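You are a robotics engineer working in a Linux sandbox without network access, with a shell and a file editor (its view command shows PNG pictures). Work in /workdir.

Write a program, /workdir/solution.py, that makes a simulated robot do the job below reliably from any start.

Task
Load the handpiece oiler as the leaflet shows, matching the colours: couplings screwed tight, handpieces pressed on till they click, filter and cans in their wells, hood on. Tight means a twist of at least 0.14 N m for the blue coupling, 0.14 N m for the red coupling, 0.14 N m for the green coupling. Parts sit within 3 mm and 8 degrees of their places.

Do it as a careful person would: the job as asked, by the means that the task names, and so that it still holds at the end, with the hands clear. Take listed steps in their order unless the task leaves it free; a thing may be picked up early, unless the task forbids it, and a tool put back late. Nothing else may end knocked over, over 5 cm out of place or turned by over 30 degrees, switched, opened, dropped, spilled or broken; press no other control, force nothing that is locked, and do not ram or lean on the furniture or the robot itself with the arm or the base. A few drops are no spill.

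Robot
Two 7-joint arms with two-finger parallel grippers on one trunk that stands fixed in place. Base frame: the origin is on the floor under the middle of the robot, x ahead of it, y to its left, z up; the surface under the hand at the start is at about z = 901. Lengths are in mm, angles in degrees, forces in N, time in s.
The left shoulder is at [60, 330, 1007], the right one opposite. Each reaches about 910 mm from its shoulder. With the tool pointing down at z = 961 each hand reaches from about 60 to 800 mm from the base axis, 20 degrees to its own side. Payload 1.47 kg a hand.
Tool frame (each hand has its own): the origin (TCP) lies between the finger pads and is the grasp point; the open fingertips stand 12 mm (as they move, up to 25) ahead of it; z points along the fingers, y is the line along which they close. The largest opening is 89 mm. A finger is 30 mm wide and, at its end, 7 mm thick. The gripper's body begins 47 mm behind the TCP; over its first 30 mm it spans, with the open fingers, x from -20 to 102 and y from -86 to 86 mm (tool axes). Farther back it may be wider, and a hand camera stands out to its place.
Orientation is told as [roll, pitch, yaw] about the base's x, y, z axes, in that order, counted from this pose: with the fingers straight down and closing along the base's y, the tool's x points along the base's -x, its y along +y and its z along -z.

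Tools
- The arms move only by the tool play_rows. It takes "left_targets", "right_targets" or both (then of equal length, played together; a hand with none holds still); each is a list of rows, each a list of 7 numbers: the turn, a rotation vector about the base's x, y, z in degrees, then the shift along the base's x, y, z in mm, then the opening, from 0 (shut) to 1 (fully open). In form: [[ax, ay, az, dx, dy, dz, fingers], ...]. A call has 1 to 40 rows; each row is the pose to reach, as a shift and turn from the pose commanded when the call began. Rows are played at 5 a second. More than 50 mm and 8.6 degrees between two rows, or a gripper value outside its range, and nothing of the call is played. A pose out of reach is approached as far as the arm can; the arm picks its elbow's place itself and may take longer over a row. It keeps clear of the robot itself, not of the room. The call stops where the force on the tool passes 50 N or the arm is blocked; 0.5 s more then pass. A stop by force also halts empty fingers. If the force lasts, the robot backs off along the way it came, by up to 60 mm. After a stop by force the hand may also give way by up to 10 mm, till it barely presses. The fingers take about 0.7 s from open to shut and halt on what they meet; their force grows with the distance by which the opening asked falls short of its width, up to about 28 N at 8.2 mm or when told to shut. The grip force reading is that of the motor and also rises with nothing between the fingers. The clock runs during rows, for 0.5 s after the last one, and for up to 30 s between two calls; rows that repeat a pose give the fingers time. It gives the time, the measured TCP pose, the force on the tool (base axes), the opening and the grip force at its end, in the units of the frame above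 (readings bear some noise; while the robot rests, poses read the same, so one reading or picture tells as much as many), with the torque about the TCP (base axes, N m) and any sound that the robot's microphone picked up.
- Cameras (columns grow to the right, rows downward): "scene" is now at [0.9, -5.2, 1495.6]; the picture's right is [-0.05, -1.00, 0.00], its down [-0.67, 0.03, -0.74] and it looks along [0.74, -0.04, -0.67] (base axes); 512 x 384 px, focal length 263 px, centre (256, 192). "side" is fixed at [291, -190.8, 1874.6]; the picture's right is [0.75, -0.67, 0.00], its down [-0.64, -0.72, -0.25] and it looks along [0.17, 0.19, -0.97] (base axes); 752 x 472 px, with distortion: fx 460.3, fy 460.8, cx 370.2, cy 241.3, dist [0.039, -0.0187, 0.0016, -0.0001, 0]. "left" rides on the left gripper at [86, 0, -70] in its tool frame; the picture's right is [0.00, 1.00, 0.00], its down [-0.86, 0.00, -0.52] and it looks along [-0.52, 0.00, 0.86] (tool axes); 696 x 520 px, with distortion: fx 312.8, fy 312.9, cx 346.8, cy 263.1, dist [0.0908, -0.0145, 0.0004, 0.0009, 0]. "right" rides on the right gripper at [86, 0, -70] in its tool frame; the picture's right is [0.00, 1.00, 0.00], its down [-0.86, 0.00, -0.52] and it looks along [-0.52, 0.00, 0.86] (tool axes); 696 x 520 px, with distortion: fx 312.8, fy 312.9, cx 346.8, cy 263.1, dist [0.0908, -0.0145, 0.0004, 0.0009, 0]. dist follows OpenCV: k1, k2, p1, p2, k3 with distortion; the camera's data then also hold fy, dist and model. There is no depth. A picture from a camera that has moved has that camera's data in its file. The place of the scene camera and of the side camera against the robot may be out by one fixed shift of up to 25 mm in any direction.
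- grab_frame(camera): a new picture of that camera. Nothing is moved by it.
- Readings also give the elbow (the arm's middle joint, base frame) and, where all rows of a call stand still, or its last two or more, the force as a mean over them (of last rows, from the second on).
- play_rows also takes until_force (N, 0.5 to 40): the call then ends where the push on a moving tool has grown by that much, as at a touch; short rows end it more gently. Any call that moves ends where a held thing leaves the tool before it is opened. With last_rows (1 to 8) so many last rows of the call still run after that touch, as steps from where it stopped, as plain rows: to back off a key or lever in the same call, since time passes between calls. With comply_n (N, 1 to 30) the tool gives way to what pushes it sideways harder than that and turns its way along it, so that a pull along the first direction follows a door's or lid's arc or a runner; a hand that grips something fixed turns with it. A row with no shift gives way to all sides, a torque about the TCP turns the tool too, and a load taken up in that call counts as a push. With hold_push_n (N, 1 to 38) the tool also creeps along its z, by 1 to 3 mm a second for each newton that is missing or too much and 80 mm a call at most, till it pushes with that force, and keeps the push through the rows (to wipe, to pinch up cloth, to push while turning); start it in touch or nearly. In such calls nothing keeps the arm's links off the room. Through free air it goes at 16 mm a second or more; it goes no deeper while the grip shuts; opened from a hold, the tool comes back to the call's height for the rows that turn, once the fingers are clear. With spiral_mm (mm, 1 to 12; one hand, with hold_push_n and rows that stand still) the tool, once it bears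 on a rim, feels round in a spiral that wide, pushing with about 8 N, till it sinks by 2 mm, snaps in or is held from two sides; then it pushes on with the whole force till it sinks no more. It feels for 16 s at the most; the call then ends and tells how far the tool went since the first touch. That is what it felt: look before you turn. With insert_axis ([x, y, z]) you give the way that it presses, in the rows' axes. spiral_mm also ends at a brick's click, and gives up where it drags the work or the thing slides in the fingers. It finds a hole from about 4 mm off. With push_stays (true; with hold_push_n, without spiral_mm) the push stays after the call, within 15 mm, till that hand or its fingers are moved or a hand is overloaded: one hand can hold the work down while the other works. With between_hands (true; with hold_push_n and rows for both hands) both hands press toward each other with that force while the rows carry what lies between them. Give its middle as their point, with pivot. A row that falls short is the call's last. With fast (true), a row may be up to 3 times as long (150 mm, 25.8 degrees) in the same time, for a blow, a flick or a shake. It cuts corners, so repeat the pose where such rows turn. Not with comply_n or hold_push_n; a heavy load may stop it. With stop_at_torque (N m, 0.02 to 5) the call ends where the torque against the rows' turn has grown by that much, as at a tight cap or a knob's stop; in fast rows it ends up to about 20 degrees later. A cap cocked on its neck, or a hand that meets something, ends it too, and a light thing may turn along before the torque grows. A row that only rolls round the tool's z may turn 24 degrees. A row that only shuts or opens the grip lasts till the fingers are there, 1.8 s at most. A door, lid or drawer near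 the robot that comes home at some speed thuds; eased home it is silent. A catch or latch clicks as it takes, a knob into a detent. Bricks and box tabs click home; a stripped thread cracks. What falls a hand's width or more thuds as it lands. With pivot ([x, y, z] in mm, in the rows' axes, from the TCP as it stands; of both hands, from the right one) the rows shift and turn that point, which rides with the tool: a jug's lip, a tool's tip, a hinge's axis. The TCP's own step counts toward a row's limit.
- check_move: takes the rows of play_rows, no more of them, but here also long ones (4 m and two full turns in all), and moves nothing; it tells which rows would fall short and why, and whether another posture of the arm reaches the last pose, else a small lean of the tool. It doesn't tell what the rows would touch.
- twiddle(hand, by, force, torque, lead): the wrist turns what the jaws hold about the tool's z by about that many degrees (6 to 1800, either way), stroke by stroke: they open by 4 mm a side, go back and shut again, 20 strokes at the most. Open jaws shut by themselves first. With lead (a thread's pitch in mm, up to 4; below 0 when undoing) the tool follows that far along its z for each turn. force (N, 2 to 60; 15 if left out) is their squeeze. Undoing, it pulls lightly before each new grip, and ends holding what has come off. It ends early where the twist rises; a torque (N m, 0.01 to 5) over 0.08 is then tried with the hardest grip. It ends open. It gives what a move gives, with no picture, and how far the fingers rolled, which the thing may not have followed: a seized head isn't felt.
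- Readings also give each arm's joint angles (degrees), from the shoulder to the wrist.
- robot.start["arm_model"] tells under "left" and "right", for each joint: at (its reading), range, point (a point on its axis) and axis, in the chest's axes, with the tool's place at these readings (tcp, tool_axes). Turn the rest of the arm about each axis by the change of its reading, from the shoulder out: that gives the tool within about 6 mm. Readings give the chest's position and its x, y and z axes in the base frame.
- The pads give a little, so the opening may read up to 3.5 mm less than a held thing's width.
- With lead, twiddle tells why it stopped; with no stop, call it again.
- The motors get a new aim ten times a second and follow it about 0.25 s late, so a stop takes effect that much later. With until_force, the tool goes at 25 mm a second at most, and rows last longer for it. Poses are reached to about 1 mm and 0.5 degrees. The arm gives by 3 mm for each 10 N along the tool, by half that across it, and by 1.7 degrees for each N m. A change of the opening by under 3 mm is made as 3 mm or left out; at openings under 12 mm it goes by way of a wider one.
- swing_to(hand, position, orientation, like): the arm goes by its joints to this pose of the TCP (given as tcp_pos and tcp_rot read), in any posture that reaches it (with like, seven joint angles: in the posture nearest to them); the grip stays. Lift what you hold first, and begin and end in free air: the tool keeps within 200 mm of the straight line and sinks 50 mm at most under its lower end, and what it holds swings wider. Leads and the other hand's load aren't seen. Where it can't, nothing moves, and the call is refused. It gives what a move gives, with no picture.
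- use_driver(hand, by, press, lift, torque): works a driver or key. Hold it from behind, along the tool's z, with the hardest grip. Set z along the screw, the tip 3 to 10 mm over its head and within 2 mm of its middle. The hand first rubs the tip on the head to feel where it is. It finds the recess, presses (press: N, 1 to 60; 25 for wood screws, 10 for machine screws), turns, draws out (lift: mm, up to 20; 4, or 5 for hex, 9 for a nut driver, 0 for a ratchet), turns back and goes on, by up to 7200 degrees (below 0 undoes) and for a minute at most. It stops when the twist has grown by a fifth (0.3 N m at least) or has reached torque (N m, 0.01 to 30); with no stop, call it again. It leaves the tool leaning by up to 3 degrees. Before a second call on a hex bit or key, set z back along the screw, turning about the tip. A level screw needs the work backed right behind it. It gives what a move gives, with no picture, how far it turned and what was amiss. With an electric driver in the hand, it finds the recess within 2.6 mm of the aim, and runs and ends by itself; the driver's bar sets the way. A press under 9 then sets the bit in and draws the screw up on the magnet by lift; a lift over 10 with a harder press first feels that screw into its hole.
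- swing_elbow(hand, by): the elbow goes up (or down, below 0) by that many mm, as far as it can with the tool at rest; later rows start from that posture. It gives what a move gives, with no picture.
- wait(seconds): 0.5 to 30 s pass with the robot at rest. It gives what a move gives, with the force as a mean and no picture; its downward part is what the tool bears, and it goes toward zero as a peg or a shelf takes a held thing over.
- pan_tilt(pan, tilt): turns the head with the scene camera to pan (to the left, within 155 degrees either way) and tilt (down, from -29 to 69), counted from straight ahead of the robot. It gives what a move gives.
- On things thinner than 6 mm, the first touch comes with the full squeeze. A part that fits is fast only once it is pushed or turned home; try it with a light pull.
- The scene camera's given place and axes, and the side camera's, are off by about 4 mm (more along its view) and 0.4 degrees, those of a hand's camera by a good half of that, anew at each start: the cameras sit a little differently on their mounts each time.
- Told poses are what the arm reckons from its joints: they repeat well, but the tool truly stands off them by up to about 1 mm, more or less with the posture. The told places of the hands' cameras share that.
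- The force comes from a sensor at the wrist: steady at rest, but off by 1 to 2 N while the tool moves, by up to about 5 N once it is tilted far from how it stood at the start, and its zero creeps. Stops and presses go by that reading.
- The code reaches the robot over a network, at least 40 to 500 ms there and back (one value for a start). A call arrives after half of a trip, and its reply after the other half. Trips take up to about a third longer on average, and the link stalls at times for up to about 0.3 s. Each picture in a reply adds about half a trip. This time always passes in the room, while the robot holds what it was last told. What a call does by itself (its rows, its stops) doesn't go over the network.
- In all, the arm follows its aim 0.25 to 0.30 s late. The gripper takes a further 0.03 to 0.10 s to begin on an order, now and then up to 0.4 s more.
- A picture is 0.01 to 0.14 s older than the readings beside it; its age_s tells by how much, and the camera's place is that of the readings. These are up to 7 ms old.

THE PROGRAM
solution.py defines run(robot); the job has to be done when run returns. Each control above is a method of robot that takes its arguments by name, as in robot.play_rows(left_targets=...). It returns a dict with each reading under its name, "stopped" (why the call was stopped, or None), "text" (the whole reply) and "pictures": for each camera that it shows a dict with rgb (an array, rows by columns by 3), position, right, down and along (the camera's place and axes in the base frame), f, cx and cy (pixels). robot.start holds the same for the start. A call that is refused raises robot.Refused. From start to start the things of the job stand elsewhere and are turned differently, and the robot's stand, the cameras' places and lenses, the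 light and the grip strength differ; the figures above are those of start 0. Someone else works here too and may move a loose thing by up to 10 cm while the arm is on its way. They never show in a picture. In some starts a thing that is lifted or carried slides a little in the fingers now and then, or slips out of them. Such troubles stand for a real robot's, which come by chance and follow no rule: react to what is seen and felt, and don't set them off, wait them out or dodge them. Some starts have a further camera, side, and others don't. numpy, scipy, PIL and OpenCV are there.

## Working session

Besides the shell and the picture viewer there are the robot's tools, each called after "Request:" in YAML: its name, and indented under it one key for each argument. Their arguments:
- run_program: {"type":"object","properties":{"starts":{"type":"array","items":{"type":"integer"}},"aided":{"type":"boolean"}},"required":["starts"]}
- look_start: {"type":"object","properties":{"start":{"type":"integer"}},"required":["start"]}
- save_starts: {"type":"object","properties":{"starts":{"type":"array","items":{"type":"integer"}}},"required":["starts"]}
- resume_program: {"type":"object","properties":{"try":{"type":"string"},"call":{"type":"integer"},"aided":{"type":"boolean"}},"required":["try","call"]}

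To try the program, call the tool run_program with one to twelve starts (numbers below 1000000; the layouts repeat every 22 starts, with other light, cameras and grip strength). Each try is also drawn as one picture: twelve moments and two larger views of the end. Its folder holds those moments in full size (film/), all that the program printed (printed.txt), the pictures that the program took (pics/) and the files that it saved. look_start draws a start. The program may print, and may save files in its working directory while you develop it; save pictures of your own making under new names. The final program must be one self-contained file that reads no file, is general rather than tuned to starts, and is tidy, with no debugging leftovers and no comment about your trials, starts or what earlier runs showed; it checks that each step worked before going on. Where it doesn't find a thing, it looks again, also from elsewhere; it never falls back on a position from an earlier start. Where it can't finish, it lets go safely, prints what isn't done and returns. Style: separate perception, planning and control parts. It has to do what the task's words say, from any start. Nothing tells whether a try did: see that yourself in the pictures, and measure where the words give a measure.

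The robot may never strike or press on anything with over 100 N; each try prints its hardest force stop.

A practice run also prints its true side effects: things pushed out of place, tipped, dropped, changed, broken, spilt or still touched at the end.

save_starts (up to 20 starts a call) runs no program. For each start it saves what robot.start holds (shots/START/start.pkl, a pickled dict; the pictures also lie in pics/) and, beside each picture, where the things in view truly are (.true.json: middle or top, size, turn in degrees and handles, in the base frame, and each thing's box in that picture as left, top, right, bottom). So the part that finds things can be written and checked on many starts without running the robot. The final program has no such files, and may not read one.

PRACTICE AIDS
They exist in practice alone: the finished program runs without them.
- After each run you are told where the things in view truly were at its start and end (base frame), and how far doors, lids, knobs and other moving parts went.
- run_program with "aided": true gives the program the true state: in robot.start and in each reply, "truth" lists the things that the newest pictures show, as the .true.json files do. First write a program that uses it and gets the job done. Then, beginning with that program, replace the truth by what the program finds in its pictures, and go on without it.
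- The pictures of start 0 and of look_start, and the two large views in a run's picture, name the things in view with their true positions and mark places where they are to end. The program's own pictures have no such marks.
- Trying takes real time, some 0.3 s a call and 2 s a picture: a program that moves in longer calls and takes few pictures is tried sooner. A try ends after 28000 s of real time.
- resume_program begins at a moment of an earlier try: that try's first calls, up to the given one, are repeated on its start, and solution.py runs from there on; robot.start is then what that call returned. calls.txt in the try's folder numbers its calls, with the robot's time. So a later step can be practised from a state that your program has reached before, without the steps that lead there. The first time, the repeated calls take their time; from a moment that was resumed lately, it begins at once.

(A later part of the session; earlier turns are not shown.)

View /workdir/tmp/m.png

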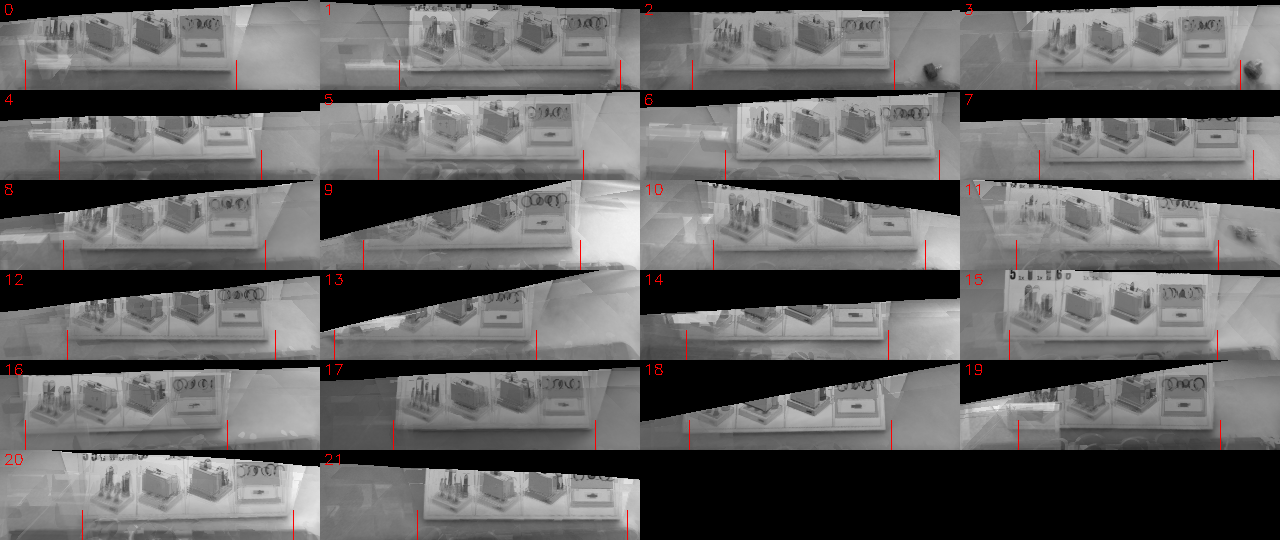

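```bash
cd /workdir && wc -l src/* && cat src/a_geom.py src/b_shapes.py
```

```text
   144 src/a_geom.py
   212 src/b_shapes.py
   191 src/c_view.py
    43 src/d_calib.py
   323 src/e_find.py
   221 src/f_room.py
   115 src/p_kin.py
   421 src/q_plan.py
   196 src/r_control.py
   372 src/s_job.py
  2238 total
"""Loads the handpiece oiler: couplings, handpieces, filter, cans and hood, in the leaflet's order.

Lengths are in mm, angles in degrees, and poses are in the robot's base frame unless named otherwise.
"""
import itertools
from contextlib import contextmanager, suppress
from dataclasses import dataclass, replace
from functools import cached_property, lru_cache, partial

import cv2
import numpy as np
from scipy import ndimage
from scipy.optimize import least_squares
from scipy.sparse.csgraph import dijkstra
from scipy.spatial.transform import Rotation
from scipy.stats import theilslopes

# ======================================================================================
# Geometry
# ======================================================================================

X, Y, UP = np.eye(3)


def unit(v):
    v = np.asarray(v, float)
    return v / np.maximum(np.linalg.norm(v, axis=-1, keepdims=True), 1e-12)


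def norm(v):
    return float(np.linalg.norm(v))


def level(v):
    """The horizontal part of a vector."""
    return np.array([v[0], v[1], 0.0])


def heading(degrees):
    return np.array([np.cos(np.radians(degrees)), np.sin(np.radians(degrees)), 0.0])


def azimuth(v):
    return float(np.degrees(np.arctan2(v[1], v[0])))


def wrap(degrees, period=360.0):
    return (degrees + period / 2) % period - period / 2


def angle_between(a, b):
    return float(np.degrees(np.arccos(np.clip(unit(a) @ unit(b), -1, 1))))


def turn(rotvec):
    """Rotation matrix of a rotation vector given in degrees."""
    return Rotation.from_rotvec(np.asarray(rotvec, float), degrees=True).as_matrix()


def turn_of(matrix):
    return Rotation.from_matrix(matrix).as_rotvec(degrees=True)


def turn_onto(a, b):
    """The least rotation that takes direction a to direction b."""
    across = np.cross(a, b)
    if norm(across) < 1e-9:
        across = axes_along(a)[:, 0]
    return turn(unit(across) * angle_between(a, b))


def axes_along(z, x=None):
    """Right-handed axes with the given z, and x as near to the hint as it can be."""
    z = unit(z)
    if x is None or norm(np.cross(z, x)) < 1e-6:
        x = X if abs(z[0]) < 0.8 else Y
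    y = unit(np.cross(z, x))
    return np.column_stack([np.cross(y, z), y, z])


class Pose:
    """A rigid frame: origin p and axes as the columns of R."""

    def __init__(self, p=(0, 0, 0), R=np.eye(3)):
        self.p = np.array(p, float)
        self.R = np.array(R, float)

    def __matmul__(self, other):
        return Pose(self.p + self.R @ other.p, self.R @ other.R)

    def inv(self):
        return Pose(-self.R.T @ self.p, self.R.T)

    def at(self, points):
        return np.asarray(points, float) @ self.R.T + self.p

    def local(self, points):
        return (np.asarray(points, float) - self.p) @ self.R

    def shifted(self, by):
        return Pose(self.p + by, self.R)

    def turned(self, rotvec, about=None):
        about = self.p if about is None else about
        R = turn(rotvec)
        return Pose(about + R @ (self.p - about), R @ self.R)

    def towards(self, other, share):
        return Pose(self.p + share * (other.p - self.p), turn(share * turn_of(other.R @ self.R.T)) @ self.R)

    def angle_to(self, other):
        return norm(turn_of(other.R @ self.R.T))

    @property
    def x(self):
        return self.R[:, 0]

    @property
    def y(self):
        return self.R[:, 1]

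    @property
    def z(self):
        return self.R[:, 2]


TOOL_AT_ZERO = np.diag([-1.0, 1.0, -1.0])


def tool_axes(roll_pitch_yaw):
    return Rotation.from_euler("xyz", roll_pitch_yaw, degrees=True).as_matrix() @ TOOL_AT_ZERO


def tool_angles(R):
    return Rotation.from_matrix(R @ TOOL_AT_ZERO).as_euler("xyz", degrees=True)


def tool_down(camera_side, lean=0.0):
    """Tool axes with the camera toward an azimuth; a positive lean swings the fingers toward that side."""
    x = heading(camera_side)
    R = axes_along(-UP, x)
    return turn(R[:, 1] * lean) @ R


# ======================================================================================
# The shapes of the things (at scale 1; the scale is measured on the oiler) and of the hand
# ======================================================================================

@dataclass(frozen=True, eq=False)
class Round:
    """A cylinder or cone about the z axis of a frame."""
    colour: str
    low: float
    high: float
    radius: float
    top_radius: float = 0.0
    frame: Pose = Pose()

    def scaled(self, s):
        return type(self)(self.colour, s * self.low, s * self.high, s * self.radius, s * self.top_radius,
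                          Pose(s * self.frame.p, self.frame.R))

    @property
    def middle(self):
        return self.frame.at((self.low + self.high) / 2 * UP)

    @property
    def bounds(self):
        r = max(self.radius, self.top_radius)
        return (-r, -r, self.low), (r, r, self.high)

    def radius_at(self, z):
        return np.interp(z, [self.low, self.high], [self.radius, self.top_radius]) if self.top_radius else self.radius

    def ring(self, z, count):
        a = np.linspace(0, 2 * np.pi, count, endpoint=False)
        r = self.radius_at(z)
        return self.frame.at(np.column_stack([r * np.cos(a), r * np.sin(a), np.full(count, z)]))

    def corners(self, count=48):
        return np.vstack([self.ring(self.low, count), self.ring(self.high, count)])

    def skin(self, spacing=12.0):
        """Points all over the surface."""
        levels = np.linspace(self.low, self.high, int((self.high - self.low) / spacing) + 2)
        return np.vstack([self.ring(z, 12) for z in levels])

    def distance(self, points):
        p = self.frame.local(points)
        out = np.hypot(p[..., 0], p[..., 1]) - self.radius_at(p[..., 2])
        over = np.abs(p[..., 2] - (self.high + self.low) / 2) - (self.high - self.low) / 2
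        return np.hypot(np.maximum(out, 0), np.maximum(over, 0)) + np.minimum(np.maximum(out, over), 0)


class Band(Round):
    """A cylinder about a thing's own axis whose ends are covered, so that only its side shows its colour."""


def rod(colour, start, end, radius, end_radius=0.0):
    along = np.subtract(end, start)
    return Round(colour, 0, norm(along), radius, end_radius, Pose(start, axes_along(along)))


@dataclass(frozen=True, eq=False)
class Box:
    colour: str
    low: tuple
    high: tuple
    frame = Pose()

    def scaled(self, s):
        return Box(self.colour, tuple(s * v for v in self.low), tuple(s * v for v in self.high))

    @property
    def middle(self):
        return np.add(self.low, self.high) / 2

    @property
    def bounds(self):
        return self.low, self.high

    def corners(self, count=None):
        return np.array(list(itertools.product(*zip(self.low, self.high))), float)

    def skin(self, spacing=12.0):
        """Points all over the surface."""
        lines = [np.linspace(a, b, int((b - a) / spacing) + 2) for a, b in zip(self.low, self.high)]
        points = np.array(list(itertools.product(*lines)))
        return points[self.distance(points) > -1e-6]

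    def distance(self, points):
        x, y, z = np.moveaxis(np.abs(points - self.middle) - np.subtract(self.high, self.low) / 2, -1, 0)
        outside = np.sqrt(np.maximum(x, 0) ** 2 + np.maximum(y, 0) ** 2 + np.maximum(z, 0) ** 2)
        return outside + np.minimum(np.maximum(np.maximum(x, y), z), 0)


@dataclass(eq=False)
class Thing:
    """A rigid thing made of convex solids."""
    name: str
    solids: list
    pose: Pose = None
    margin: float = 1.5  # how much farther than usual the robot keeps off it

    def distance(self, points):
        local = self.pose.local(points)
        return np.min([s.distance(local) for s in self.solids], 0)


@dataclass(eq=False)
class Part(Thing):
    """A thing to be loaded. Its frame has the origin in the middle of its foot and z upward."""
    kind: str = ""
    seat: Pose = None           # where it belongs, in the oiler's frame
    entry: float = 0.0          # how high over the seat its foot meets the stud, spigot or rim that guides it
    rest: float = 0.0           # how high over the seat it stays until it is screwed or pressed home
    width: float = 0.0          # between the fingers
    shank: tuple = ()           # the stretch of its axis that the fingers may hold
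    finger_heights: tuple = ()  # heights over its foot down to which the fingers may reach
    lost: bool = True           # not seen at its pose, which then only tells where it last was
    done: bool = False

    @property
    def key(self):
        """The solid by whose colour the part is known."""
        return self.solids[0]

    @property
    def colour(self):
        return self.key.colour

    @property
    def marks(self):
        return [s for s in self.solids if s.colour == self.colour]

    @property
    def height(self):
        return max(s.corners(8)[:, 2].max() for s in self.solids)

    @property
    def centre(self):
        return self.pose.at(np.mean([s.middle for s in self.marks], 0))


# The oiler's frame: origin under its middle on the board, x toward the wells, y to the left.
STUD_X, WELL_X, DECK_Z, PLATE_Z = -38.0, 52.0, 38.0, 45.1
STUD_Y = {"blue": 58.0, "red": 0.0, "green": -58.0}
WELL_Y = {"yellow": 64.0, "teal": 0.0, "purple": -64.0}
STUD_HEIGHT, COLLAR_HEIGHT, CAN_WELL_DEPTH, FILTER_WELL_DEPTH = 10.0, 16.0, 24.2, 17.3
BOARD_THICKNESS, PEG_BASE, LEAFLET_LEAN, LEAFLET_WIDTH = 7.7, 4.0, 20.0, 400.0
STUDS = {colour: Pose([STUD_X, y, PLATE_Z]) for colour, y in STUD_Y.items()}
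WELLS = {colour: Pose([WELL_X, y, DECK_Z]) for colour, y in WELL_Y.items()}
OILER_MARKS = ([Round(colour, -0.01, 0, 17.85, 0, stud) for colour, stud in STUDS.items()]
               + [Round(colour, 0, CAN_WELL_DEPTH, 26.7, 0, WELLS[colour]) for colour in ("yellow", "purple")]
               + [Round("teal", 0, FILTER_WELL_DEPTH, 19.3, 0, WELLS["teal"])])
OILER_BODY = ([Box("white", (-88, -102, 0), (88, 102, DECK_Z)), Box("steel", (-65, -87, DECK_Z), (-11, 87, PLATE_Z))]
              + [Round("steel", 0, STUD_HEIGHT, 4, 0, stud) for stud in STUDS.values()])
CROWN = np.array([3.5, 0.0, 96.0])  # the highest point of a handpiece's head


def make_parts(scale):
    """The loose parts in the leaflet's order."""
    def part(name, kind, seat, solids, entry, rest, width, shank, finger_heights):
        return Part(name, [s.scaled(scale) for s in solids], kind=kind, seat=Pose(scale * seat.p), entry=scale * entry,
                    rest=rest, width=scale * width, shank=scale * np.array(shank),
                    finger_heights=scale * np.array(finger_heights))

    def coupling(colour):
        solids = [Round(colour, 0, COLLAR_HEIGHT, 12.8), Round("steel", COLLAR_HEIGHT, 35, 4.8)]
        return part(f"{colour} coupling", "coupling", STUDS[colour], solids, entry=STUD_HEIGHT, rest=3.5,
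                    width=25.8, shank=(0, COLLAR_HEIGHT), finger_heights=(-6.5, -1.5, 2.2, 10))

    def handpiece(colour):
        solids = [Band(colour, 4, 15, 10), Round("steel", 0, 4, 10), Round("steel", 15, 38, 10),
                  Round("steel", 38, 57, 10, 8.2), Round("steel", 57, 67, 8.2, 6.6),
                  rod("steel", (0, 0, 67), (7, 0, 88), 5.7, 4.1), rod("steel", (1.7, 0, 93), (15, 0, 89), 4.1, 3.7)]
        return part(f"{colour} handpiece", "handpiece", STUDS[colour].shifted(COLLAR_HEIGHT * UP), solids, entry=19,
                    rest=1.7, width=20, shank=(0, 44), finger_heights=(12, 20, 27, 33))

    def can(name, colour):
        solids = [Band(colour, 4, 42.5, 22.6), Band(colour, 78, 95, 22.6), Round("white", 42.5, 78, 22.6),
                  Round("steel", 0, 4, 22.4), Round("steel", 95, 104, 22.4, 20.3), Round("steel", 104, 110, 20.3, 12),
                  Round("steel", 110, 115, 12)]
        return part(name, "can", WELLS[colour], solids, entry=CAN_WELL_DEPTH, rest=0, width=44.8, shank=(0, 95),
                    finger_heights=(38, 52, 66, 78))

    mist_filter = part("mist filter", "filter", WELLS["teal"],
                       [Round("teal", 44, 55.6, 14.9), Round("cream", 6, 44, 14.4), Round("black", 0, 6, 15)],
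                       entry=FILTER_WELL_DEPTH, rest=0, width=30, shank=(0, 56), finger_heights=(14, 24, 33, 42))
    hood = part("splash hood", "hood", Pose([STUD_X, 0, DECK_Z]),
                [Box("teal", (-7, -23.2, 130.5), (7, 23.2, 148.3)), Box("smoky", (-30, -90, 0), (30, 90, 131))],
                entry=PLATE_Z - DECK_Z, rest=0, width=47, shank=(131, 149), finger_heights=(133.5,))
    return ([coupling(c) for c in STUDS] + [handpiece(c) for c in STUDS]
            + [mist_filter, can("cleaner can", "purple"), can("oil can", "yellow"), hood])


WIDEST_GAP, PAD_HALF_WIDTH, PAD_LENGTH = 88.8, 14.6, 37.0
PALM = [Box("white", (-27, -51, -85), (27, 51, -47)), Box("white", (-38, -50, -150), (38, 50, -85)),
        Box("black", (-54, -17, -118), (-30, 17, -80)), rod("black", (101, 0, -91), (85, 0, -68), 16),
        rod("black", (36, 0, -123), (86, 0, -91), 8), Round("white", -178, -150, 54), Round("white", -285, -178, 40)]


def fingertip(gap):
    """How far the fingertips stand ahead of the TCP: they swing on links of 55 mm."""
    return np.sqrt(55.0 ** 2 - (gap / 2 - 8.94) ** 2) - 30.04


def finger_boxes(gap):
    """The two fingers, and then their knuckles and links, in the tool frame."""
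    y, z = gap / 2, fingertip(gap)
    one_side = [((-15, y, z - 39), (15, y + 8, z)), ((-12, y - 4, z - 54), (12, y + 19, z - 39)),
                ((-12, y - 12, z - 70), (12, y + 34, z - 51)), ((-8, y + 10, z - 95), (8, min(y + 50, 86), z - 63))]
    return [box for a, b in one_side
            for box in (Box("black", a, b), Box("black", (a[0], -b[1], a[2]), (b[0], -a[1], b[2])))]
```

```bash
cd /workdir && cat src/c_view.py src/d_calib.py
```

```text
# ======================================================================================
# Perception
# ======================================================================================

# Hue, its spread, and the least and greatest saturation.
HUES = {"red": (0, 14, 0.40, 2), "yellow": (45, 12, 0.45, 2), "green": (140, 20, 0.34, 2),
        "teal": (187, 14, 0.21, 0.62), "blue": (220, 11, 0.42, 2), "purple": (275, 18, 0.28, 2),
        "cream": (33, 22, 0.065, 0.3), "cloth": (192, 16, 0.36, 2)}


def ramp(value, low, high):
    return np.clip((value - low) / (high - low), 0, 1)


class View:
    """One picture with its camera."""

    def __init__(self, picture):
        self.told = self.camera = Pose(picture["position"], axes_along(picture["along"], picture["right"]))
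        self.focal = np.array([picture["f"], picture.get("fy", picture["f"])])
        self.centre = np.array([picture["cx"], picture["cy"]])
        self.lens = np.array(picture.get("dist", np.zeros(5)), float)
        self.rgb = self._balanced(cv2.GaussianBlur(np.asarray(picture["rgb"], np.float32), (0, 0), 0.6))
        self.hsv = cv2.cvtColor(cv2.GaussianBlur(self.rgb, (0, 0), 0.6), cv2.COLOR_RGB2HSV)
        self.grey = self.rgb.mean(2)
        self.size = np.array(self.rgb.shape[1::-1])
        self.open = np.ones(self.rgb.shape[:2], np.float32)
        self._shares = {}

    @staticmethod
    def _balanced(rgb):
        """Takes out the colour cast, judged by the bright, greyish parts of the picture."""
        sample = rgb[::6, ::6].reshape(-1, 3) + 1
        light = sample.mean(1)
        tint = sample / light[:, None]
        plain = (np.ptp(tint, axis=1) < 0.4) & (sample.max(1) < 250) & (light >= np.median(light))
        return rgb / np.median(tint[plain], 0).astype(np.float32) if plain.sum() > 200 else rgb

    def pixels(self, rays):
        """Pixels of points given in the camera's own frame."""
        x, y = np.moveaxis(np.clip(rays[..., :2] / np.maximum(rays[..., 2:], 1e-3), -1.9, 1.9), -1, 0)
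        k1, k2, p1, p2, k3 = self.lens
        r2 = np.minimum(x * x + y * y, 3.6)
        gain = 1 + r2 * (k1 + r2 * (k2 + r2 * k3))
        bent = np.stack([x * gain + 2 * p1 * x * y + p2 * (r2 + 2 * x * x),
                         y * gain + p1 * (r2 + 2 * y * y) + 2 * p2 * x * y], -1)
        return bent * self.focal + self.centre

    def project(self, points):
        return self.pixels(self.camera.local(points))

    def rays(self, pixels):
        K = np.array([[self.focal[0], 0, self.centre[0]], [0, self.focal[1], self.centre[1]], [0, 0, 1]])
        flat = cv2.undistortPoints(np.asarray(pixels, float).reshape(-1, 1, 2), K, self.lens)[:, 0]
        return unit(np.column_stack([flat, np.ones(len(flat))]) @ self.camera.R.T)

    def on_level(self, pixels, z):
        rays = self.rays(pixels)
        return self.camera.p + rays * ((z - self.camera.p[2]) / np.minimum(rays[:, 2:], -1e-3))

    def share(self, colour):
        """How surely each pixel has this colour, from 0 to 1."""
        if colour not in self._shares:
            hue, spread, least, most = HUES[colour]
            h, s, v = cv2.split(self.hsv)
            self._shares[colour] = (ramp(np.abs(wrap(h - hue)), spread + 6, spread - 2) * ramp(s * v, 3, 8)
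                                    * ramp(s, 0.78 * least, 1.22 * least) * ramp(s, most, 0.8 * most)).astype(np.float32)
        return self._shares[colour]

    def ride_on(self, tool, mount, gap):
        """Makes this a hand camera's view: sets its true place and blanks out the hand."""
        self.camera = tool @ mount
        self.open[:] = 1
        for box in finger_boxes(gap) + [Box("white", (-27, -86, -62), (27, 86, -46))]:
            self.open[self.covered_by(tool.at(box.corners()), 3)] = 0

    def covered_by(self, corners, grown):
        """Rows and columns of the pixels within so many pixels of a convex solid's outline."""
        seen = self.camera.local(corners)
        hull = cv2.convexHull(np.round(self.pixels(seen)).astype(np.int32))
        low, high = (np.clip(edge, 0, self.size) for edge in (hull.min((0, 1)) - grown, hull.max((0, 1)) + grown + 1))
        mask = np.zeros((high - low)[::-1], np.uint8)
        if mask.size and (seen[:, 2] > 5).all():
            hull = (hull - low).astype(np.int32)
            cv2.polylines(cv2.fillConvexPoly(mask, hull, 1), [hull], True, 1, 2 * grown)
        return rows + low[1], columns + low[0]

    @cached_property
    def pixel_rays(self):
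        """The ray through each pixel, in the camera's own frame."""
        columns, rows = np.meshgrid(*((np.arange(60) + 0.5) * n / 60 - 0.5 for n in self.size))
        rays = self.rays(np.dstack([columns, rows])) @ self.camera.R
        return cv2.resize(rays.reshape(60, 60, 3).astype(np.float32), tuple(self.size))


class Sight:
    """A view with how far it sees past some things, and where those show a given colour."""

    def __init__(self, view, things, colour=None):
        self.view, self.depth, self.alike = view, 1e4 * view.open, np.zeros_like(view.open)
        for thing in things:
            for solid in opaque(thing):
                at = view.covered_by(thing.pose.at(solid.corners(16)), 2 if solid.colour == colour else 1)
                eye = (thing.pose @ solid.frame).inv() @ view.camera
                rays = eye.R.astype(np.float32) @ view.pixel_rays[at].T + 1e-7
                low, high = np.float32(solid.bounds - eye.p)[..., None]
                self.depth[at] = np.minimum(self.depth[at], np.minimum(low / rays, high / rays).max(0) + 5)
                self.alike[at] += solid.colour == colour

    def sees(self, points, solid=None):
        """The pixels of points, and whether each is in sight and, if it is on a solid's outline, stands out there."""
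        pixels = self.view.project(points)
        seen = sample(self.depth, np.round(pixels)) > np.linalg.norm(points - self.view.camera.p, axis=-1)
        if solid and not isinstance(solid, Band):
            seen &= sample(self.alike, pixels) == 0
        return pixels, seen


def coloured(thing):
    return [s for s in thing.solids if s.colour in HUES]


def opaque(thing):
    return [s for s in thing.solids if s.colour != "clear"]


def sample(image, pixels, outside=0.0):
    """Values of a picture at pixels of any array shape."""
    pixels = np.asarray(pixels, np.float32)
    flat = pixels.reshape(-1, 2)
    grid = np.resize(flat, (len(flat) // 1024 + 1, 1024, 2))
    values = cv2.remap(image, grid, None, cv2.INTER_LINEAR, borderValue=(outside,) * 3)
    return values.reshape(-1, *image.shape[2:])[:len(flat)].reshape(pixels.shape[:-1] + image.shape[2:])


def front_arcs(band, eyes, shares):
    """For each eye: points at z = 0 on the side of a band that faces it, at shares (-1 to 1) of the way to its flanks."""
    half = np.arccos(np.minimum(band.radius / np.hypot(eyes[:, 0], eyes[:, 1]), 0.999))
    angles = np.arctan2(eyes[:, 1], eyes[:, 0])[:, None] + np.outer(half, shares)
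    return band.radius * np.dstack([np.cos(angles), np.sin(angles), 0 * angles])


def outline(view, pose, solid, spacing=3.0):
    """Points (in the thing's frame) round what shows of a solid, and their outward normals in the picture."""
    corners = solid.corners()
    if isinstance(solid, Band):
        front = front_arcs(solid, pose.local([view.camera.p]), np.linspace(-1, 1, 24))[0]
        corners = np.vstack([front + solid.high * UP, front[::-1] + solid.low * UP])
    seen = view.camera.local(pose.at(corners))
    flat = (seen[:, :2] / np.maximum(seen[:, 2:], 20) * view.focal).astype(np.float32)
    order = np.arange(len(flat)) if isinstance(solid, Band) else cv2.convexHull(flat, returnPoints=False)[:, 0]
    loop = np.append(order, order[0])
    sides = np.diff(flat[loop], axis=0)
    run = np.append(0, np.cumsum(np.linalg.norm(sides, axis=1)))
    count = int(np.clip(run[-1] / spacing, 12, 90))
    at = (np.arange(count) + 0.5) / count * run[-1]
    points = np.column_stack([np.interp(at, run, c) for c in corners[loop].T])
    along = unit(sides[np.clip(np.searchsorted(run, at) - 1, 0, len(sides) - 1)])
    return points, np.column_stack([along[:, 1], -along[:, 0]])


def peak_of(steps, strength, merit):
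    """Per row: where the strength peaks, to a fraction of a step, at the peak of most merit; and that merit."""
    peaks = (strength >= np.roll(strength, 1, 1)) & (strength >= np.roll(strength, -1, 1))
    peaks[:, :2] = peaks[:, -2:] = False
    best = np.clip((merit * peaks).argmax(1), 2, len(steps) - 3)
    rows = np.arange(len(best))
    before, here, after = (strength[rows, best + k] for k in (-2, 0, 2))
    shift = np.clip((after - before) / np.maximum(2 * here - before - after, 1e-6), -1.5, 1.5)
    return steps[best] + shift * (steps[1] - steps[0]), (merit * peaks)[rows, best]


def edge_strength(view, lines):
    """How fast the colour changes along lines of pixels."""
    return np.linalg.norm(ndimage.gaussian_filter1d(sample(view.rgb, lines), 1.0, axis=-2, order=1), axis=-1)


def find_edges(view, pixels, normals, colour, reach):
    """Along each normal: how far off the border of the colour (any edge, for greys) lies, and whether there is one."""
    steps = np.arange(-reach - 2, reach + 2.01, 0.5)
    lines = pixels[:, None] + steps[:, None] * normals[:, None]
    strength = edge_strength(view, lines)
    merit = np.sqrt(strength) * np.exp(-0.5 * (steps / reach) ** 2)
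    if colour in HUES:
        share = sample(view.share(colour), lines)
        merit *= np.pad(np.maximum(share[:, :-8] - share[:, 8:], 0), ((0, 0), (4, 4))) ** 2
    offset, merit = peak_of(steps, strength, merit)
    return offset, (merit > (0.25 if colour in HUES else 1.2)) & ((lines > 1) & (lines < view.size - 2)).all((1, 2))


NOMINAL_MOUNT = Pose([85.7, 0, -70.2], axes_along([-0.5167, 0, 0.8562], Y))
FINGER_EDGES = (((14.55, 47.3, 10.89), (14.55, 50.8, 10.89), 5), ((14.55, 51.81, 9), (14.55, 51.81, -4), 12),
                ((14.55, 52.72, -9), (14.55, 52.72, -26), 12), ((10, 44.01, 10.61), (-10, 44.01, 10.61), 14),
                ((-14.34, 44.01, 7), (-14.34, 44.01, -22), 16), ((14.52, 44.01, 6), (14.52, 44.01, -22), 8),
                ((-10, 44.01, -26.35), (10, 44.01, -26.35), 8))


def find_mount(views):
    """Where a hand's camera truly sits in the tool frame, from the edges of the open fingers in its pictures.

    Gives the mount and the median misfit in pixels.
    """
    points = np.vstack([np.linspace(a, b, n) * [1, side, 1] for side in (-1, 1) for a, b, n in FINGER_EDGES])
    along = np.vstack([np.tile(unit(np.subtract(b, a)), (n, 1)) for _ in (-1, 1) for a, b, n in FINGER_EDGES])

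    def mount(change):
        return NOMINAL_MOUNT.turned(change[3:]).shifted(change[:3])

    def project(p, change=np.zeros(6)):
        return views[0].pixels(mount(change).local(p))

    pixels = project(points)
    normals = unit(project(points + along) - pixels)[:, ::-1] * [1, -1]
    steps = np.arange(-30, 30.1, 0.5)
    lines = pixels[:, None] + steps[:, None] * normals[:, None]
    strength = np.mean([np.sqrt(edge_strength(view, lines)) for view in views], 0)
    shifts = np.array(list(itertools.product(np.arange(-7.2, 7.3, 0.45), repeat=3)))
    shifts = shifts[np.linalg.norm(shifts, axis=1) < 8.5]
    merits = []
    for some in np.array_split(shifts, 20):
        offsets = ((project(points - some[:, None]) - pixels) * normals).sum(-1)
        index = np.clip(np.round((offsets - steps[0]) * 2).astype(int), 0, len(steps) - 1)
        merits.append(strength[np.arange(len(points)), index].mean(1))
    change = np.append(shifts[np.concatenate(merits).argmax()], np.zeros(3))
    for _ in range(2):
        near = ((project(points, change) - pixels) * normals).sum(1)
        found, _ = peak_of(steps, strength, strength * np.exp(-0.5 * ((steps - near[:, None]) / 1.5) ** 2))
        fit = least_squares(lambda c: np.append(((project(points, c) - pixels) * normals).sum(1) - found, c[3:] * 6),
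                            change, loss="soft_l1", f_scale=0.3)
        change = fit.x
    return mount(change), float(np.median(np.abs(fit.fun)))
```

```bash
cd /workdir && cat src/e_find.py
```

```text
def visible_outline(sight, pose, solid, own, scale=1.0):
    """The part of a solid's outline that a view shows: points in the thing's frame, their pixels and normals."""
    points, normals = outline(sight.view, pose, solid.scaled(scale))
    pixels, seen = sight.sees(pose.at(points), solid)
    seen &= ~hidden(points, pose.local(sight.view.camera.p), screens(solid, own), 0.6 if solid.colour in HUES else -0.3)
    return points[seen] / scale, pixels[seen], normals[seen]


def fit_outlines(sights, solids, place, spreads, reaches, own=()):
    """Moves a model until the outlines of its solids lie on the edges in all views.

    place(change) gives pose and scale, spreads tell how large each change may be expected, and own are the model's
    solids that may hide one another. Gives pose, scale and the share of the visible outline that fits.
    """
    spreads = np.array(spreads, float)
    change, fitting = np.zeros(len(spreads)), 0.0
    for reach in reaches:
        pose, scale = place(change)
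        matches, visible = [], 0
        for sight, solid in itertools.product(sights, solids):
            points, pixels, normals = visible_outline(sight, pose, solid, own, scale)
            if len(points):
                offsets, found = find_edges(sight.view, pixels, normals, solid.colour, reach)
                visible += len(points)
                matches.append((sight.view, points[found], normals[found], (pixels + offsets[:, None] * normals)[found]))
        if not matches:
            break

        def misfit(c):
            at, size = place(c)
            return np.concatenate([((v.project(at.at(size * p)) - edge) * n).sum(1) for v, p, n, edge in matches])

        def cost(c):
            off = misfit(c) / (0.2 * reach)
            return np.append(0.5 * np.sign(off) * np.sqrt(np.log1p(off ** 2)), c / spreads)

        change = least_squares(cost, change, x_scale=spreads, max_nfev=12).x
        fitting = (np.abs(misfit(change)) < 1.3).sum() / max(visible, 12)
    return *place(change), float(fitting)


def screens(solid, solids):
    """Those of a thing's solids that may hide some of this one."""
    return [] if isinstance(solid, Band) else [s for s in solids if s is not solid]


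def hidden(points, eye, solids, depth=0.0):
    """Which points lie behind one of the solids as seen from the eye, all in one frame."""
    if not solids:
        return np.zeros(points.shape[:-1], bool)
    along = np.array([2, 5, 9, 14, 20, 28, 38, 50, 65, 80, 95.0])
    way = points[..., None, :] + along[:, None] * unit(eye - points)[..., None, :]
    return np.any([(s.distance(way) < -depth).any(-1) for s in solids], 0)


def probes(solid, eyes, margins):
    """For each eye: 20 points that should show a solid's colour, and then 20 that lie a margin outside of it."""
    sights = unit(eyes - solid.middle)
    across = unit(np.cross(sights, UP + 1e-3 * X))[:, None]
    margins = margins[:, None, None]
    if isinstance(solid, Band):
        front = front_arcs(solid, eyes, np.linspace(-0.6, 0.6, 10)) + solid.middle
        half = (solid.high - solid.low) / 2 * UP
        beyond = half + margins * UP / np.maximum(np.hypot(sights[:, 0], sights[:, 1]), 0.3)[:, None, None]
        flanks = [solid.middle + a * half / 2 + b * (solid.radius + margins) * across for a in (-1, 1) for b in (-1, 1)]
        return np.concatenate([front - 0.4 * half, front + 0.4 * half, front[:, 1:9] - beyond, front[:, 1:9] + beyond,
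                               *flanks], 1)
    round_about = np.linspace(0, 2 * np.pi, 10, endpoint=False)[:, None]
    outward = np.cos(round_about) * across + np.sin(round_about) * np.cross(sights[:, None], across)
    corners = solid.corners(12) - solid.middle
    rim = corners[(outward @ corners.T).argmax(2)]
    rim, outward = (np.concatenate([a, (a + np.roll(a, 1, 1)) / 2], 1) for a in (rim, outward))
    return solid.middle + np.concatenate([0.75 * rim, rim + margins * outward], 1)


def agreement(sights, solids, places, axes, own=()):
    """For many poses: how well the solids are filled with their colours, and free of them just outside (0 to 1)."""
    scores = []
    for solid in solids:
        middles = places + axes @ solid.middle
        total, weight = np.zeros(len(places)), np.zeros(len(places))
        for sight in sights:
            view = sight.view
            pixels = view.project(middles)
            if not ((pixels > -30) & (pixels < view.size + 30)).all(1).any():
                continue
            eyes = np.einsum("nij,ni->nj", axes, view.camera.p - places)
            distances = np.linalg.norm(middles - view.camera.p, axis=1)
            points = probes(solid, eyes, 1.5 + 1.8 * distances / view.focal[0])
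            pixels, seen = sight.sees(places[:, None] + points @ axes.transpose(0, 2, 1), solid)
            seen[:, :20] &= ~hidden(points[:, :20], eyes[:, None], screens(solid, own))
            share = sample(view.share(solid.colour), pixels) * seen
            inside, outside = (share[:, k].sum(1) / np.maximum(seen[:, k].sum(1), 1) for k in (np.s_[:20], np.s_[20:]))
            shown = seen[:, :20].mean(1) * (1 - unit(eyes - solid.middle)[:, 2] ** 2 * isinstance(solid, Band))
            total += shown * (inside - outside)
            weight += shown
        scores.append(total / (weight + 0.1))
    return np.mean(scores, 0)


def blobs(sight, colour):
    """Middles and areas of the patches of a colour."""
    mask = ((sight.view.share(colour) > 0.5) & (sight.view.open > sight.alike)).astype(np.uint8)
    _, _, stats, middles = cv2.connectedComponentsWithStats(cv2.morphologyEx(mask, cv2.MORPH_OPEN, np.ones((2, 2))))
    keep = np.flatnonzero(stats[1:, cv2.CC_STAT_AREA] >= 8) + 1
    keep = keep[np.argsort(-stats[keep, cv2.CC_STAT_AREA])][:25]
    return middles[keep] - 0.5, stats[keep, cv2.CC_STAT_AREA]


def stacked(poses):
    return np.array([p.p for p in poses]), np.array([p.R for p in poses])


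def find_oiler(sights, surface_z):
    """The oiler's pose and scale, from its row of blue, red and green discs and its wells; or None."""
    poses = []
    for sight in sights:
        view = sight.view
        spots = {mark: blobs(sight, mark.colour)[0][:5] for mark in OILER_MARKS if mark.colour != "teal"}
        for first, second in itertools.combinations([mark for mark in spots if len(spots[mark])], 2):
            apart = first.middle - second.middle
            for a, b in itertools.product(*(view.on_level(spots[mark], surface_z + BOARD_THICKNESS + mark.middle[2])
                                            for mark in (first, second))):
                if abs(norm(a - b) / norm(apart) - 1) < 0.2:
                    R = turn((azimuth(a - b) - azimuth(apart)) * UP)
                    poses.append(Pose((a + b - R @ (first.middle + second.middle)) / 2, R))
    for index in np.argsort(-agreement(sights, OILER_MARKS, *stacked(poses)))[:3] if poses else ():
        pose, scale, fitting = fit_outlines(sights, OILER_MARKS,
                                            lambda c: (poses[index].turned(c[3] * UP).shifted(c[:3]), 1 + c[4]),
                                            (10, 10, 10, 5, 0.1), (12, 8, 4, 3))
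        if fitting > 0.4:
            return pose, scale
    return None


def anchor(sight, oiler):
    """Corrects a view's camera so that the oiler appears where it is known to be; False if it doesn't show there."""
    view, marks = sight.view, coloured(oiler)
    seen, _, fitting = fit_outlines([sight], marks,
                                    lambda c: (oiler.pose.turned(c[3:], view.camera.p).shifted(c[:3]), 1.0),
                                    (1, 1, 1, 0.3, 0.3, 0.3), (9, 4, 3), marks)
    if fitting > 0.3:
        view.camera = oiler.pose @ seen.inv() @ view.camera
    return fitting > 0.3


def lowest_point(part, pose):
    return min(pose.at(s.corners(24))[:, 2].min() for s in part.solids)


def resting_poses(part):
    """The ways in which a part can stand or lie on a surface at height 0."""
    lying = [axes_along(heading(a), UP) for a in range(0, 360, 20)]
    standing = [turn(a * UP) for a in range(-90, 90, 15)] if part.kind == "hood" else [np.eye(3)]
    if part.kind == "filter":
        standing.append(turn(180 * X))
    return [Pose(-lowest_point(part, Pose(R=R)) * UP, R) for R in standing + lying]


def spigot_evidence(sights, coupling, pose):
    """How much the pictures speak for a coupling's ringed spigot being where this pose has it."""
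    spigot, total = coupling.solids[1], 0.0
    for sight in sights:
        view = sight.view
        eye = pose.local(view.camera.p)
        lines = np.array([[spigot.radius * heading(azimuth(eye) + a) + z * UP
                           for z in np.linspace(spigot.low + 2, spigot.high - 1, 20)] for a in (-50, -25, 0, 25, 50)])
        pixels, seen = sight.sees(pose.at(lines))
        plain = seen & (sample(view.share(coupling.colour), pixels) < 0.3)
        light = np.log(sample(view.grey, pixels) + 20)
        ripple = np.abs(light[:, 2:-2] - (light[:, :-4] + light[:, 4:]) / 2)
        total += (np.minimum(ripple, 0.25) * plain[:, :-4] * plain[:, 4:]).mean()
    return total


def outline_contrast(sight, part, pose, solids):
    """How plainly edges run along these solids' outlines: their sum for each of some small shifts of the picture."""
    outlines = [visible_outline(sight, pose, solid, opaque(part))[1:] for solid in solids]
    pixels, normals = (np.vstack(column) for column in zip(*outlines))
    shifts = np.mgrid[-1.6:1.7:0.4, -1.6:1.7:0.4].reshape(2, -1).T
    if not len(pixels):
        return np.zeros(len(shifts))
    at = pixels + shifts[:, None]
    across, along = (np.linalg.norm(sample(sight.view.rgb, at + step) - sample(sight.view.rgb, at - step), axis=-1)
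                     for step in (0.7 * normals, 0.7 * normals[:, ::-1] * [1, -1]))
    return np.sqrt(np.maximum(across - along, 0)).sum(1)


def aim_handpiece(sights, part, pose):
    """A handpiece's ring hardly tells whether it stands or which way it lies; its barrel's outline does."""
    ring = pose.at(part.key.middle)
    near = sorted(sights, key=lambda sight: norm(sight.view.camera.p - ring))[:4]
    poses = [Pose(ring - R @ part.key.middle, R)
             for R in [np.eye(3)] + [axes_along(heading(a), UP) for a in range(0, 360, 4)]]
    return max(poses, key=lambda p: sum(outline_contrast(s, part, p, part.solids[2:4]).max() for s in near)
               * (1.0 if abs(p.z[2]) < 0.8 else 1.6))


def spin_handpiece(sights, part, pose, within=180):
    """The pose turned about the handpiece's axis so that its neck and head lie on their outlines."""
    barrels = [outline_contrast(sight, part, pose, part.solids[2:5]) for sight in sights]

    def contrast(spin):
        spun = pose.turned(spin * pose.z)
        necks, heads = ([outline_contrast(sight, part, spun, [solid]) for sight in sights] for solid in part.solids[5:])
        return (np.array(barrels) + 0.3 * np.array(necks) + heads).max(1).sum()

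    rough = max(np.arange(-within, within, 6), key=contrast)
    return pose.turned(max(rough + np.arange(-6, 7), key=contrast) * pose.z)


def refine_part(sights, part, pose, reaches=(6, 4, 3), settled=False):
    """Fits a resting part's pose to its outline; a settled one keeps its height and tilt. Also tells how sure it is."""
    centre = pose.at(part.key.middle)
    lying = abs(pose.z[2]) < 0.8
    tip_axis = unit(np.cross(pose.z, UP)) if lying else np.zeros(3)

    def place(c):
        return pose.turned(c[4] * tip_axis, centre).turned(c[3] * UP, centre).shifted(c[:3]), 1.0

    may_turn = 20 if (lying and part.kind != "handpiece") or part.kind == "hood" else 1e-3
    spreads = (5, 5, 1e-2, may_turn, 1e-3) if settled else (5, 5, 4, may_turn, 8)
    fitted, _, fitting = fit_outlines(sights, coloured(part), place, spreads, reaches, opaque(part))
    return fitted, (fitting + colour_match(sights, part, [fitted])[0]) / 2


def colour_match(sights, part, poses):
    return agreement(sights, coloured(part), *stacked(poses), opaque(part))


def find_part(sights, part, levels, allowed):
    """The pose of a resting part and how sure it is (0 to 1); the pose is None if it isn't seen.

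    levels are the heights of the surfaces on which it may rest, and allowed(points, level) tells where it may be.
    """
    ways = resting_poses(part)
    size = norm(np.ptp(np.vstack([s.corners() for s in part.marks]), axis=0))
    middles = np.unique(np.linspace(part.marks[0].middle, part.marks[-1].middle, 5), axis=0)
    marks = [(way.R, way.R @ middle, round(way.at(middle)[2])) for way in ways for middle in middles]
    spots = {}
    for sight in sights:
        view = sight.view
        middles, areas = blobs(sight, part.colour)
        for height, z in itertools.product({mark[2] for mark in marks} if len(areas) else (), levels):
            points = view.on_level(middles, z + height)
            filled = areas * (view.camera.local(points)[:, 2] / view.focal[0] / size) ** 2
            for point in points[(filled > 0.012) & (filled < 1.0) & allowed(points, z)]:
                spots.setdefault((height, *np.round(point / 6)), (point, view.camera.p - point))

    def bulge(axis, to_eye):
        """A band shows on the near side of its middle."""
        return 0.75 * part.key.radius * unit(to_eye - (to_eye @ axis) * axis) if isinstance(part.key, Band) else 0

    tries = [Pose(point - bulge(R[:, 2], to_eye) - offset, R) for (height, *_), (point, to_eye) in spots.items()
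             for R, offset, own_height in marks if own_height == height]
    if not tries:
        return None, 0.0
    best = []
    for index in np.argsort(-colour_match(sights, part, tries))[:80]:
        pose = tries[index]
        if len(best) < 6 and all(norm(pose.at(part.key.middle) - b.at(part.key.middle)) > 12
                                 or pose.z @ b.z < 0.85 for b in best):
            best.append(pose)
    pose, sureness = max((refine_part(sights, part, pose, (min(size / 4, 14), 5, 3)) for pose in best), key=lambda fit: fit[1])
    if abs(pose.z[2]) < 0.8 and part.kind == "coupling":
        turned_over = pose.turned(180 * pose.x, pose.at(part.key.middle))
        pose = max(pose, turned_over, key=lambda p: spigot_evidence(sights, part, p))
    elif abs(pose.z[2]) < 0.8 and part.kind == "handpiece":
        pose = aim_handpiece(sights, part, pose)
    return pose, sureness


def shows(sights, part):
    """Whether a part's colour shows where its pose has it; None if too little of that place is in sight."""
    shares = []
    for sight, solid in itertools.product(sights, part.marks):
        view = sight.view
        eye = part.pose.local([view.camera.p])
        points = probes(solid, eye, np.zeros(1))[0, :20]
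        pixels, seen = sight.sees(part.pose.at(points))
        seen &= ~hidden(points, eye, screens(solid, opaque(part)))
        end_on = isinstance(solid, Band) and abs(unit(eye - solid.middle)[0, 2]) > 0.88
        if seen.mean() > 0.6 and not end_on:
            shares.append(sample(cv2.dilate(view.share(part.colour), np.ones((5, 5))), pixels[seen]).mean())
    return bool(max(shares) > 0.35) if shares else None


def find_seated(sights, part, seat):
    """The pose of a part that sits in or over its seat, and how sure it is."""
    tries = [seat.shifted(rise * UP) for rise in np.arange(0, part.entry + 2, 2)]
    rough = tries[colour_match(sights, part, tries).argmax()]
    spreads = (1, 1, 3, 0.5, 0.5, 1 if part.kind == "hood" else 1e-3)
    pose, _, fitting = fit_outlines(sights, coloured(part), lambda c: (rough.turned(c[3:]).shifted(c[:3]), 1.0),
                                    spreads, (5, 4, 3), opaque(part))
    pose.p[2] = max(pose.p[2], seat.p[2])
    if part.kind == "handpiece":
        pose = spin_handpiece(sights, part, pose)
    return pose, (fitting + colour_match(sights, part, [pose])[0]) / 2


def find_held(sights, part, tool):
    """The pose of a part between the fingers and how sure it is. It may have slid; a swing has to show plainly."""
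    pivot = part.pose.at(part.pose.local(tool.at([0, 0, fingertip(part.width) - 10]))[2] * UP)
    down, out = tool.R.T @ -part.pose.z, tool.R.T @ np.cross(tool.y, part.pose.z)

    def slid(pose, c):
        return pose.turned(c[3] * tool.y, pivot).shifted(tool.R @ c[:3])

    def fit(swings, may_swing):
        slides = np.array([[*(a * down + b * out), swing] for a in range(-9, 25, 3) for b in range(-9, 10, 3)
                           for swing in swings])
        tries = [slid(part.pose, c) for c in slides]
        unlikely = np.linalg.norm(slides * [1, 1, 1, 0.5], axis=1) / 200
        rough = tries[(colour_match(sights, part, tries) - unlikely).argmax()]
        pose, _, fitting = fit_outlines(sights, coloured(part), lambda c: (slid(rough, c), 1.0), (3, 0.7, 3, may_swing),
                                        (8, 4, 3), opaque(part))
        return pose, (fitting + colour_match(sights, part, [pose])[0]) / 2

    straight, swung = fit([0], 0.3), fit(range(-36, 37, 6), 3)
    tilt_shows = len(coloured(part)) > 1 or swung[0].angle_to(part.pose) > 9
    return swung if tilt_shows and swung[1] > straight[1] + 0.07 else straight
```

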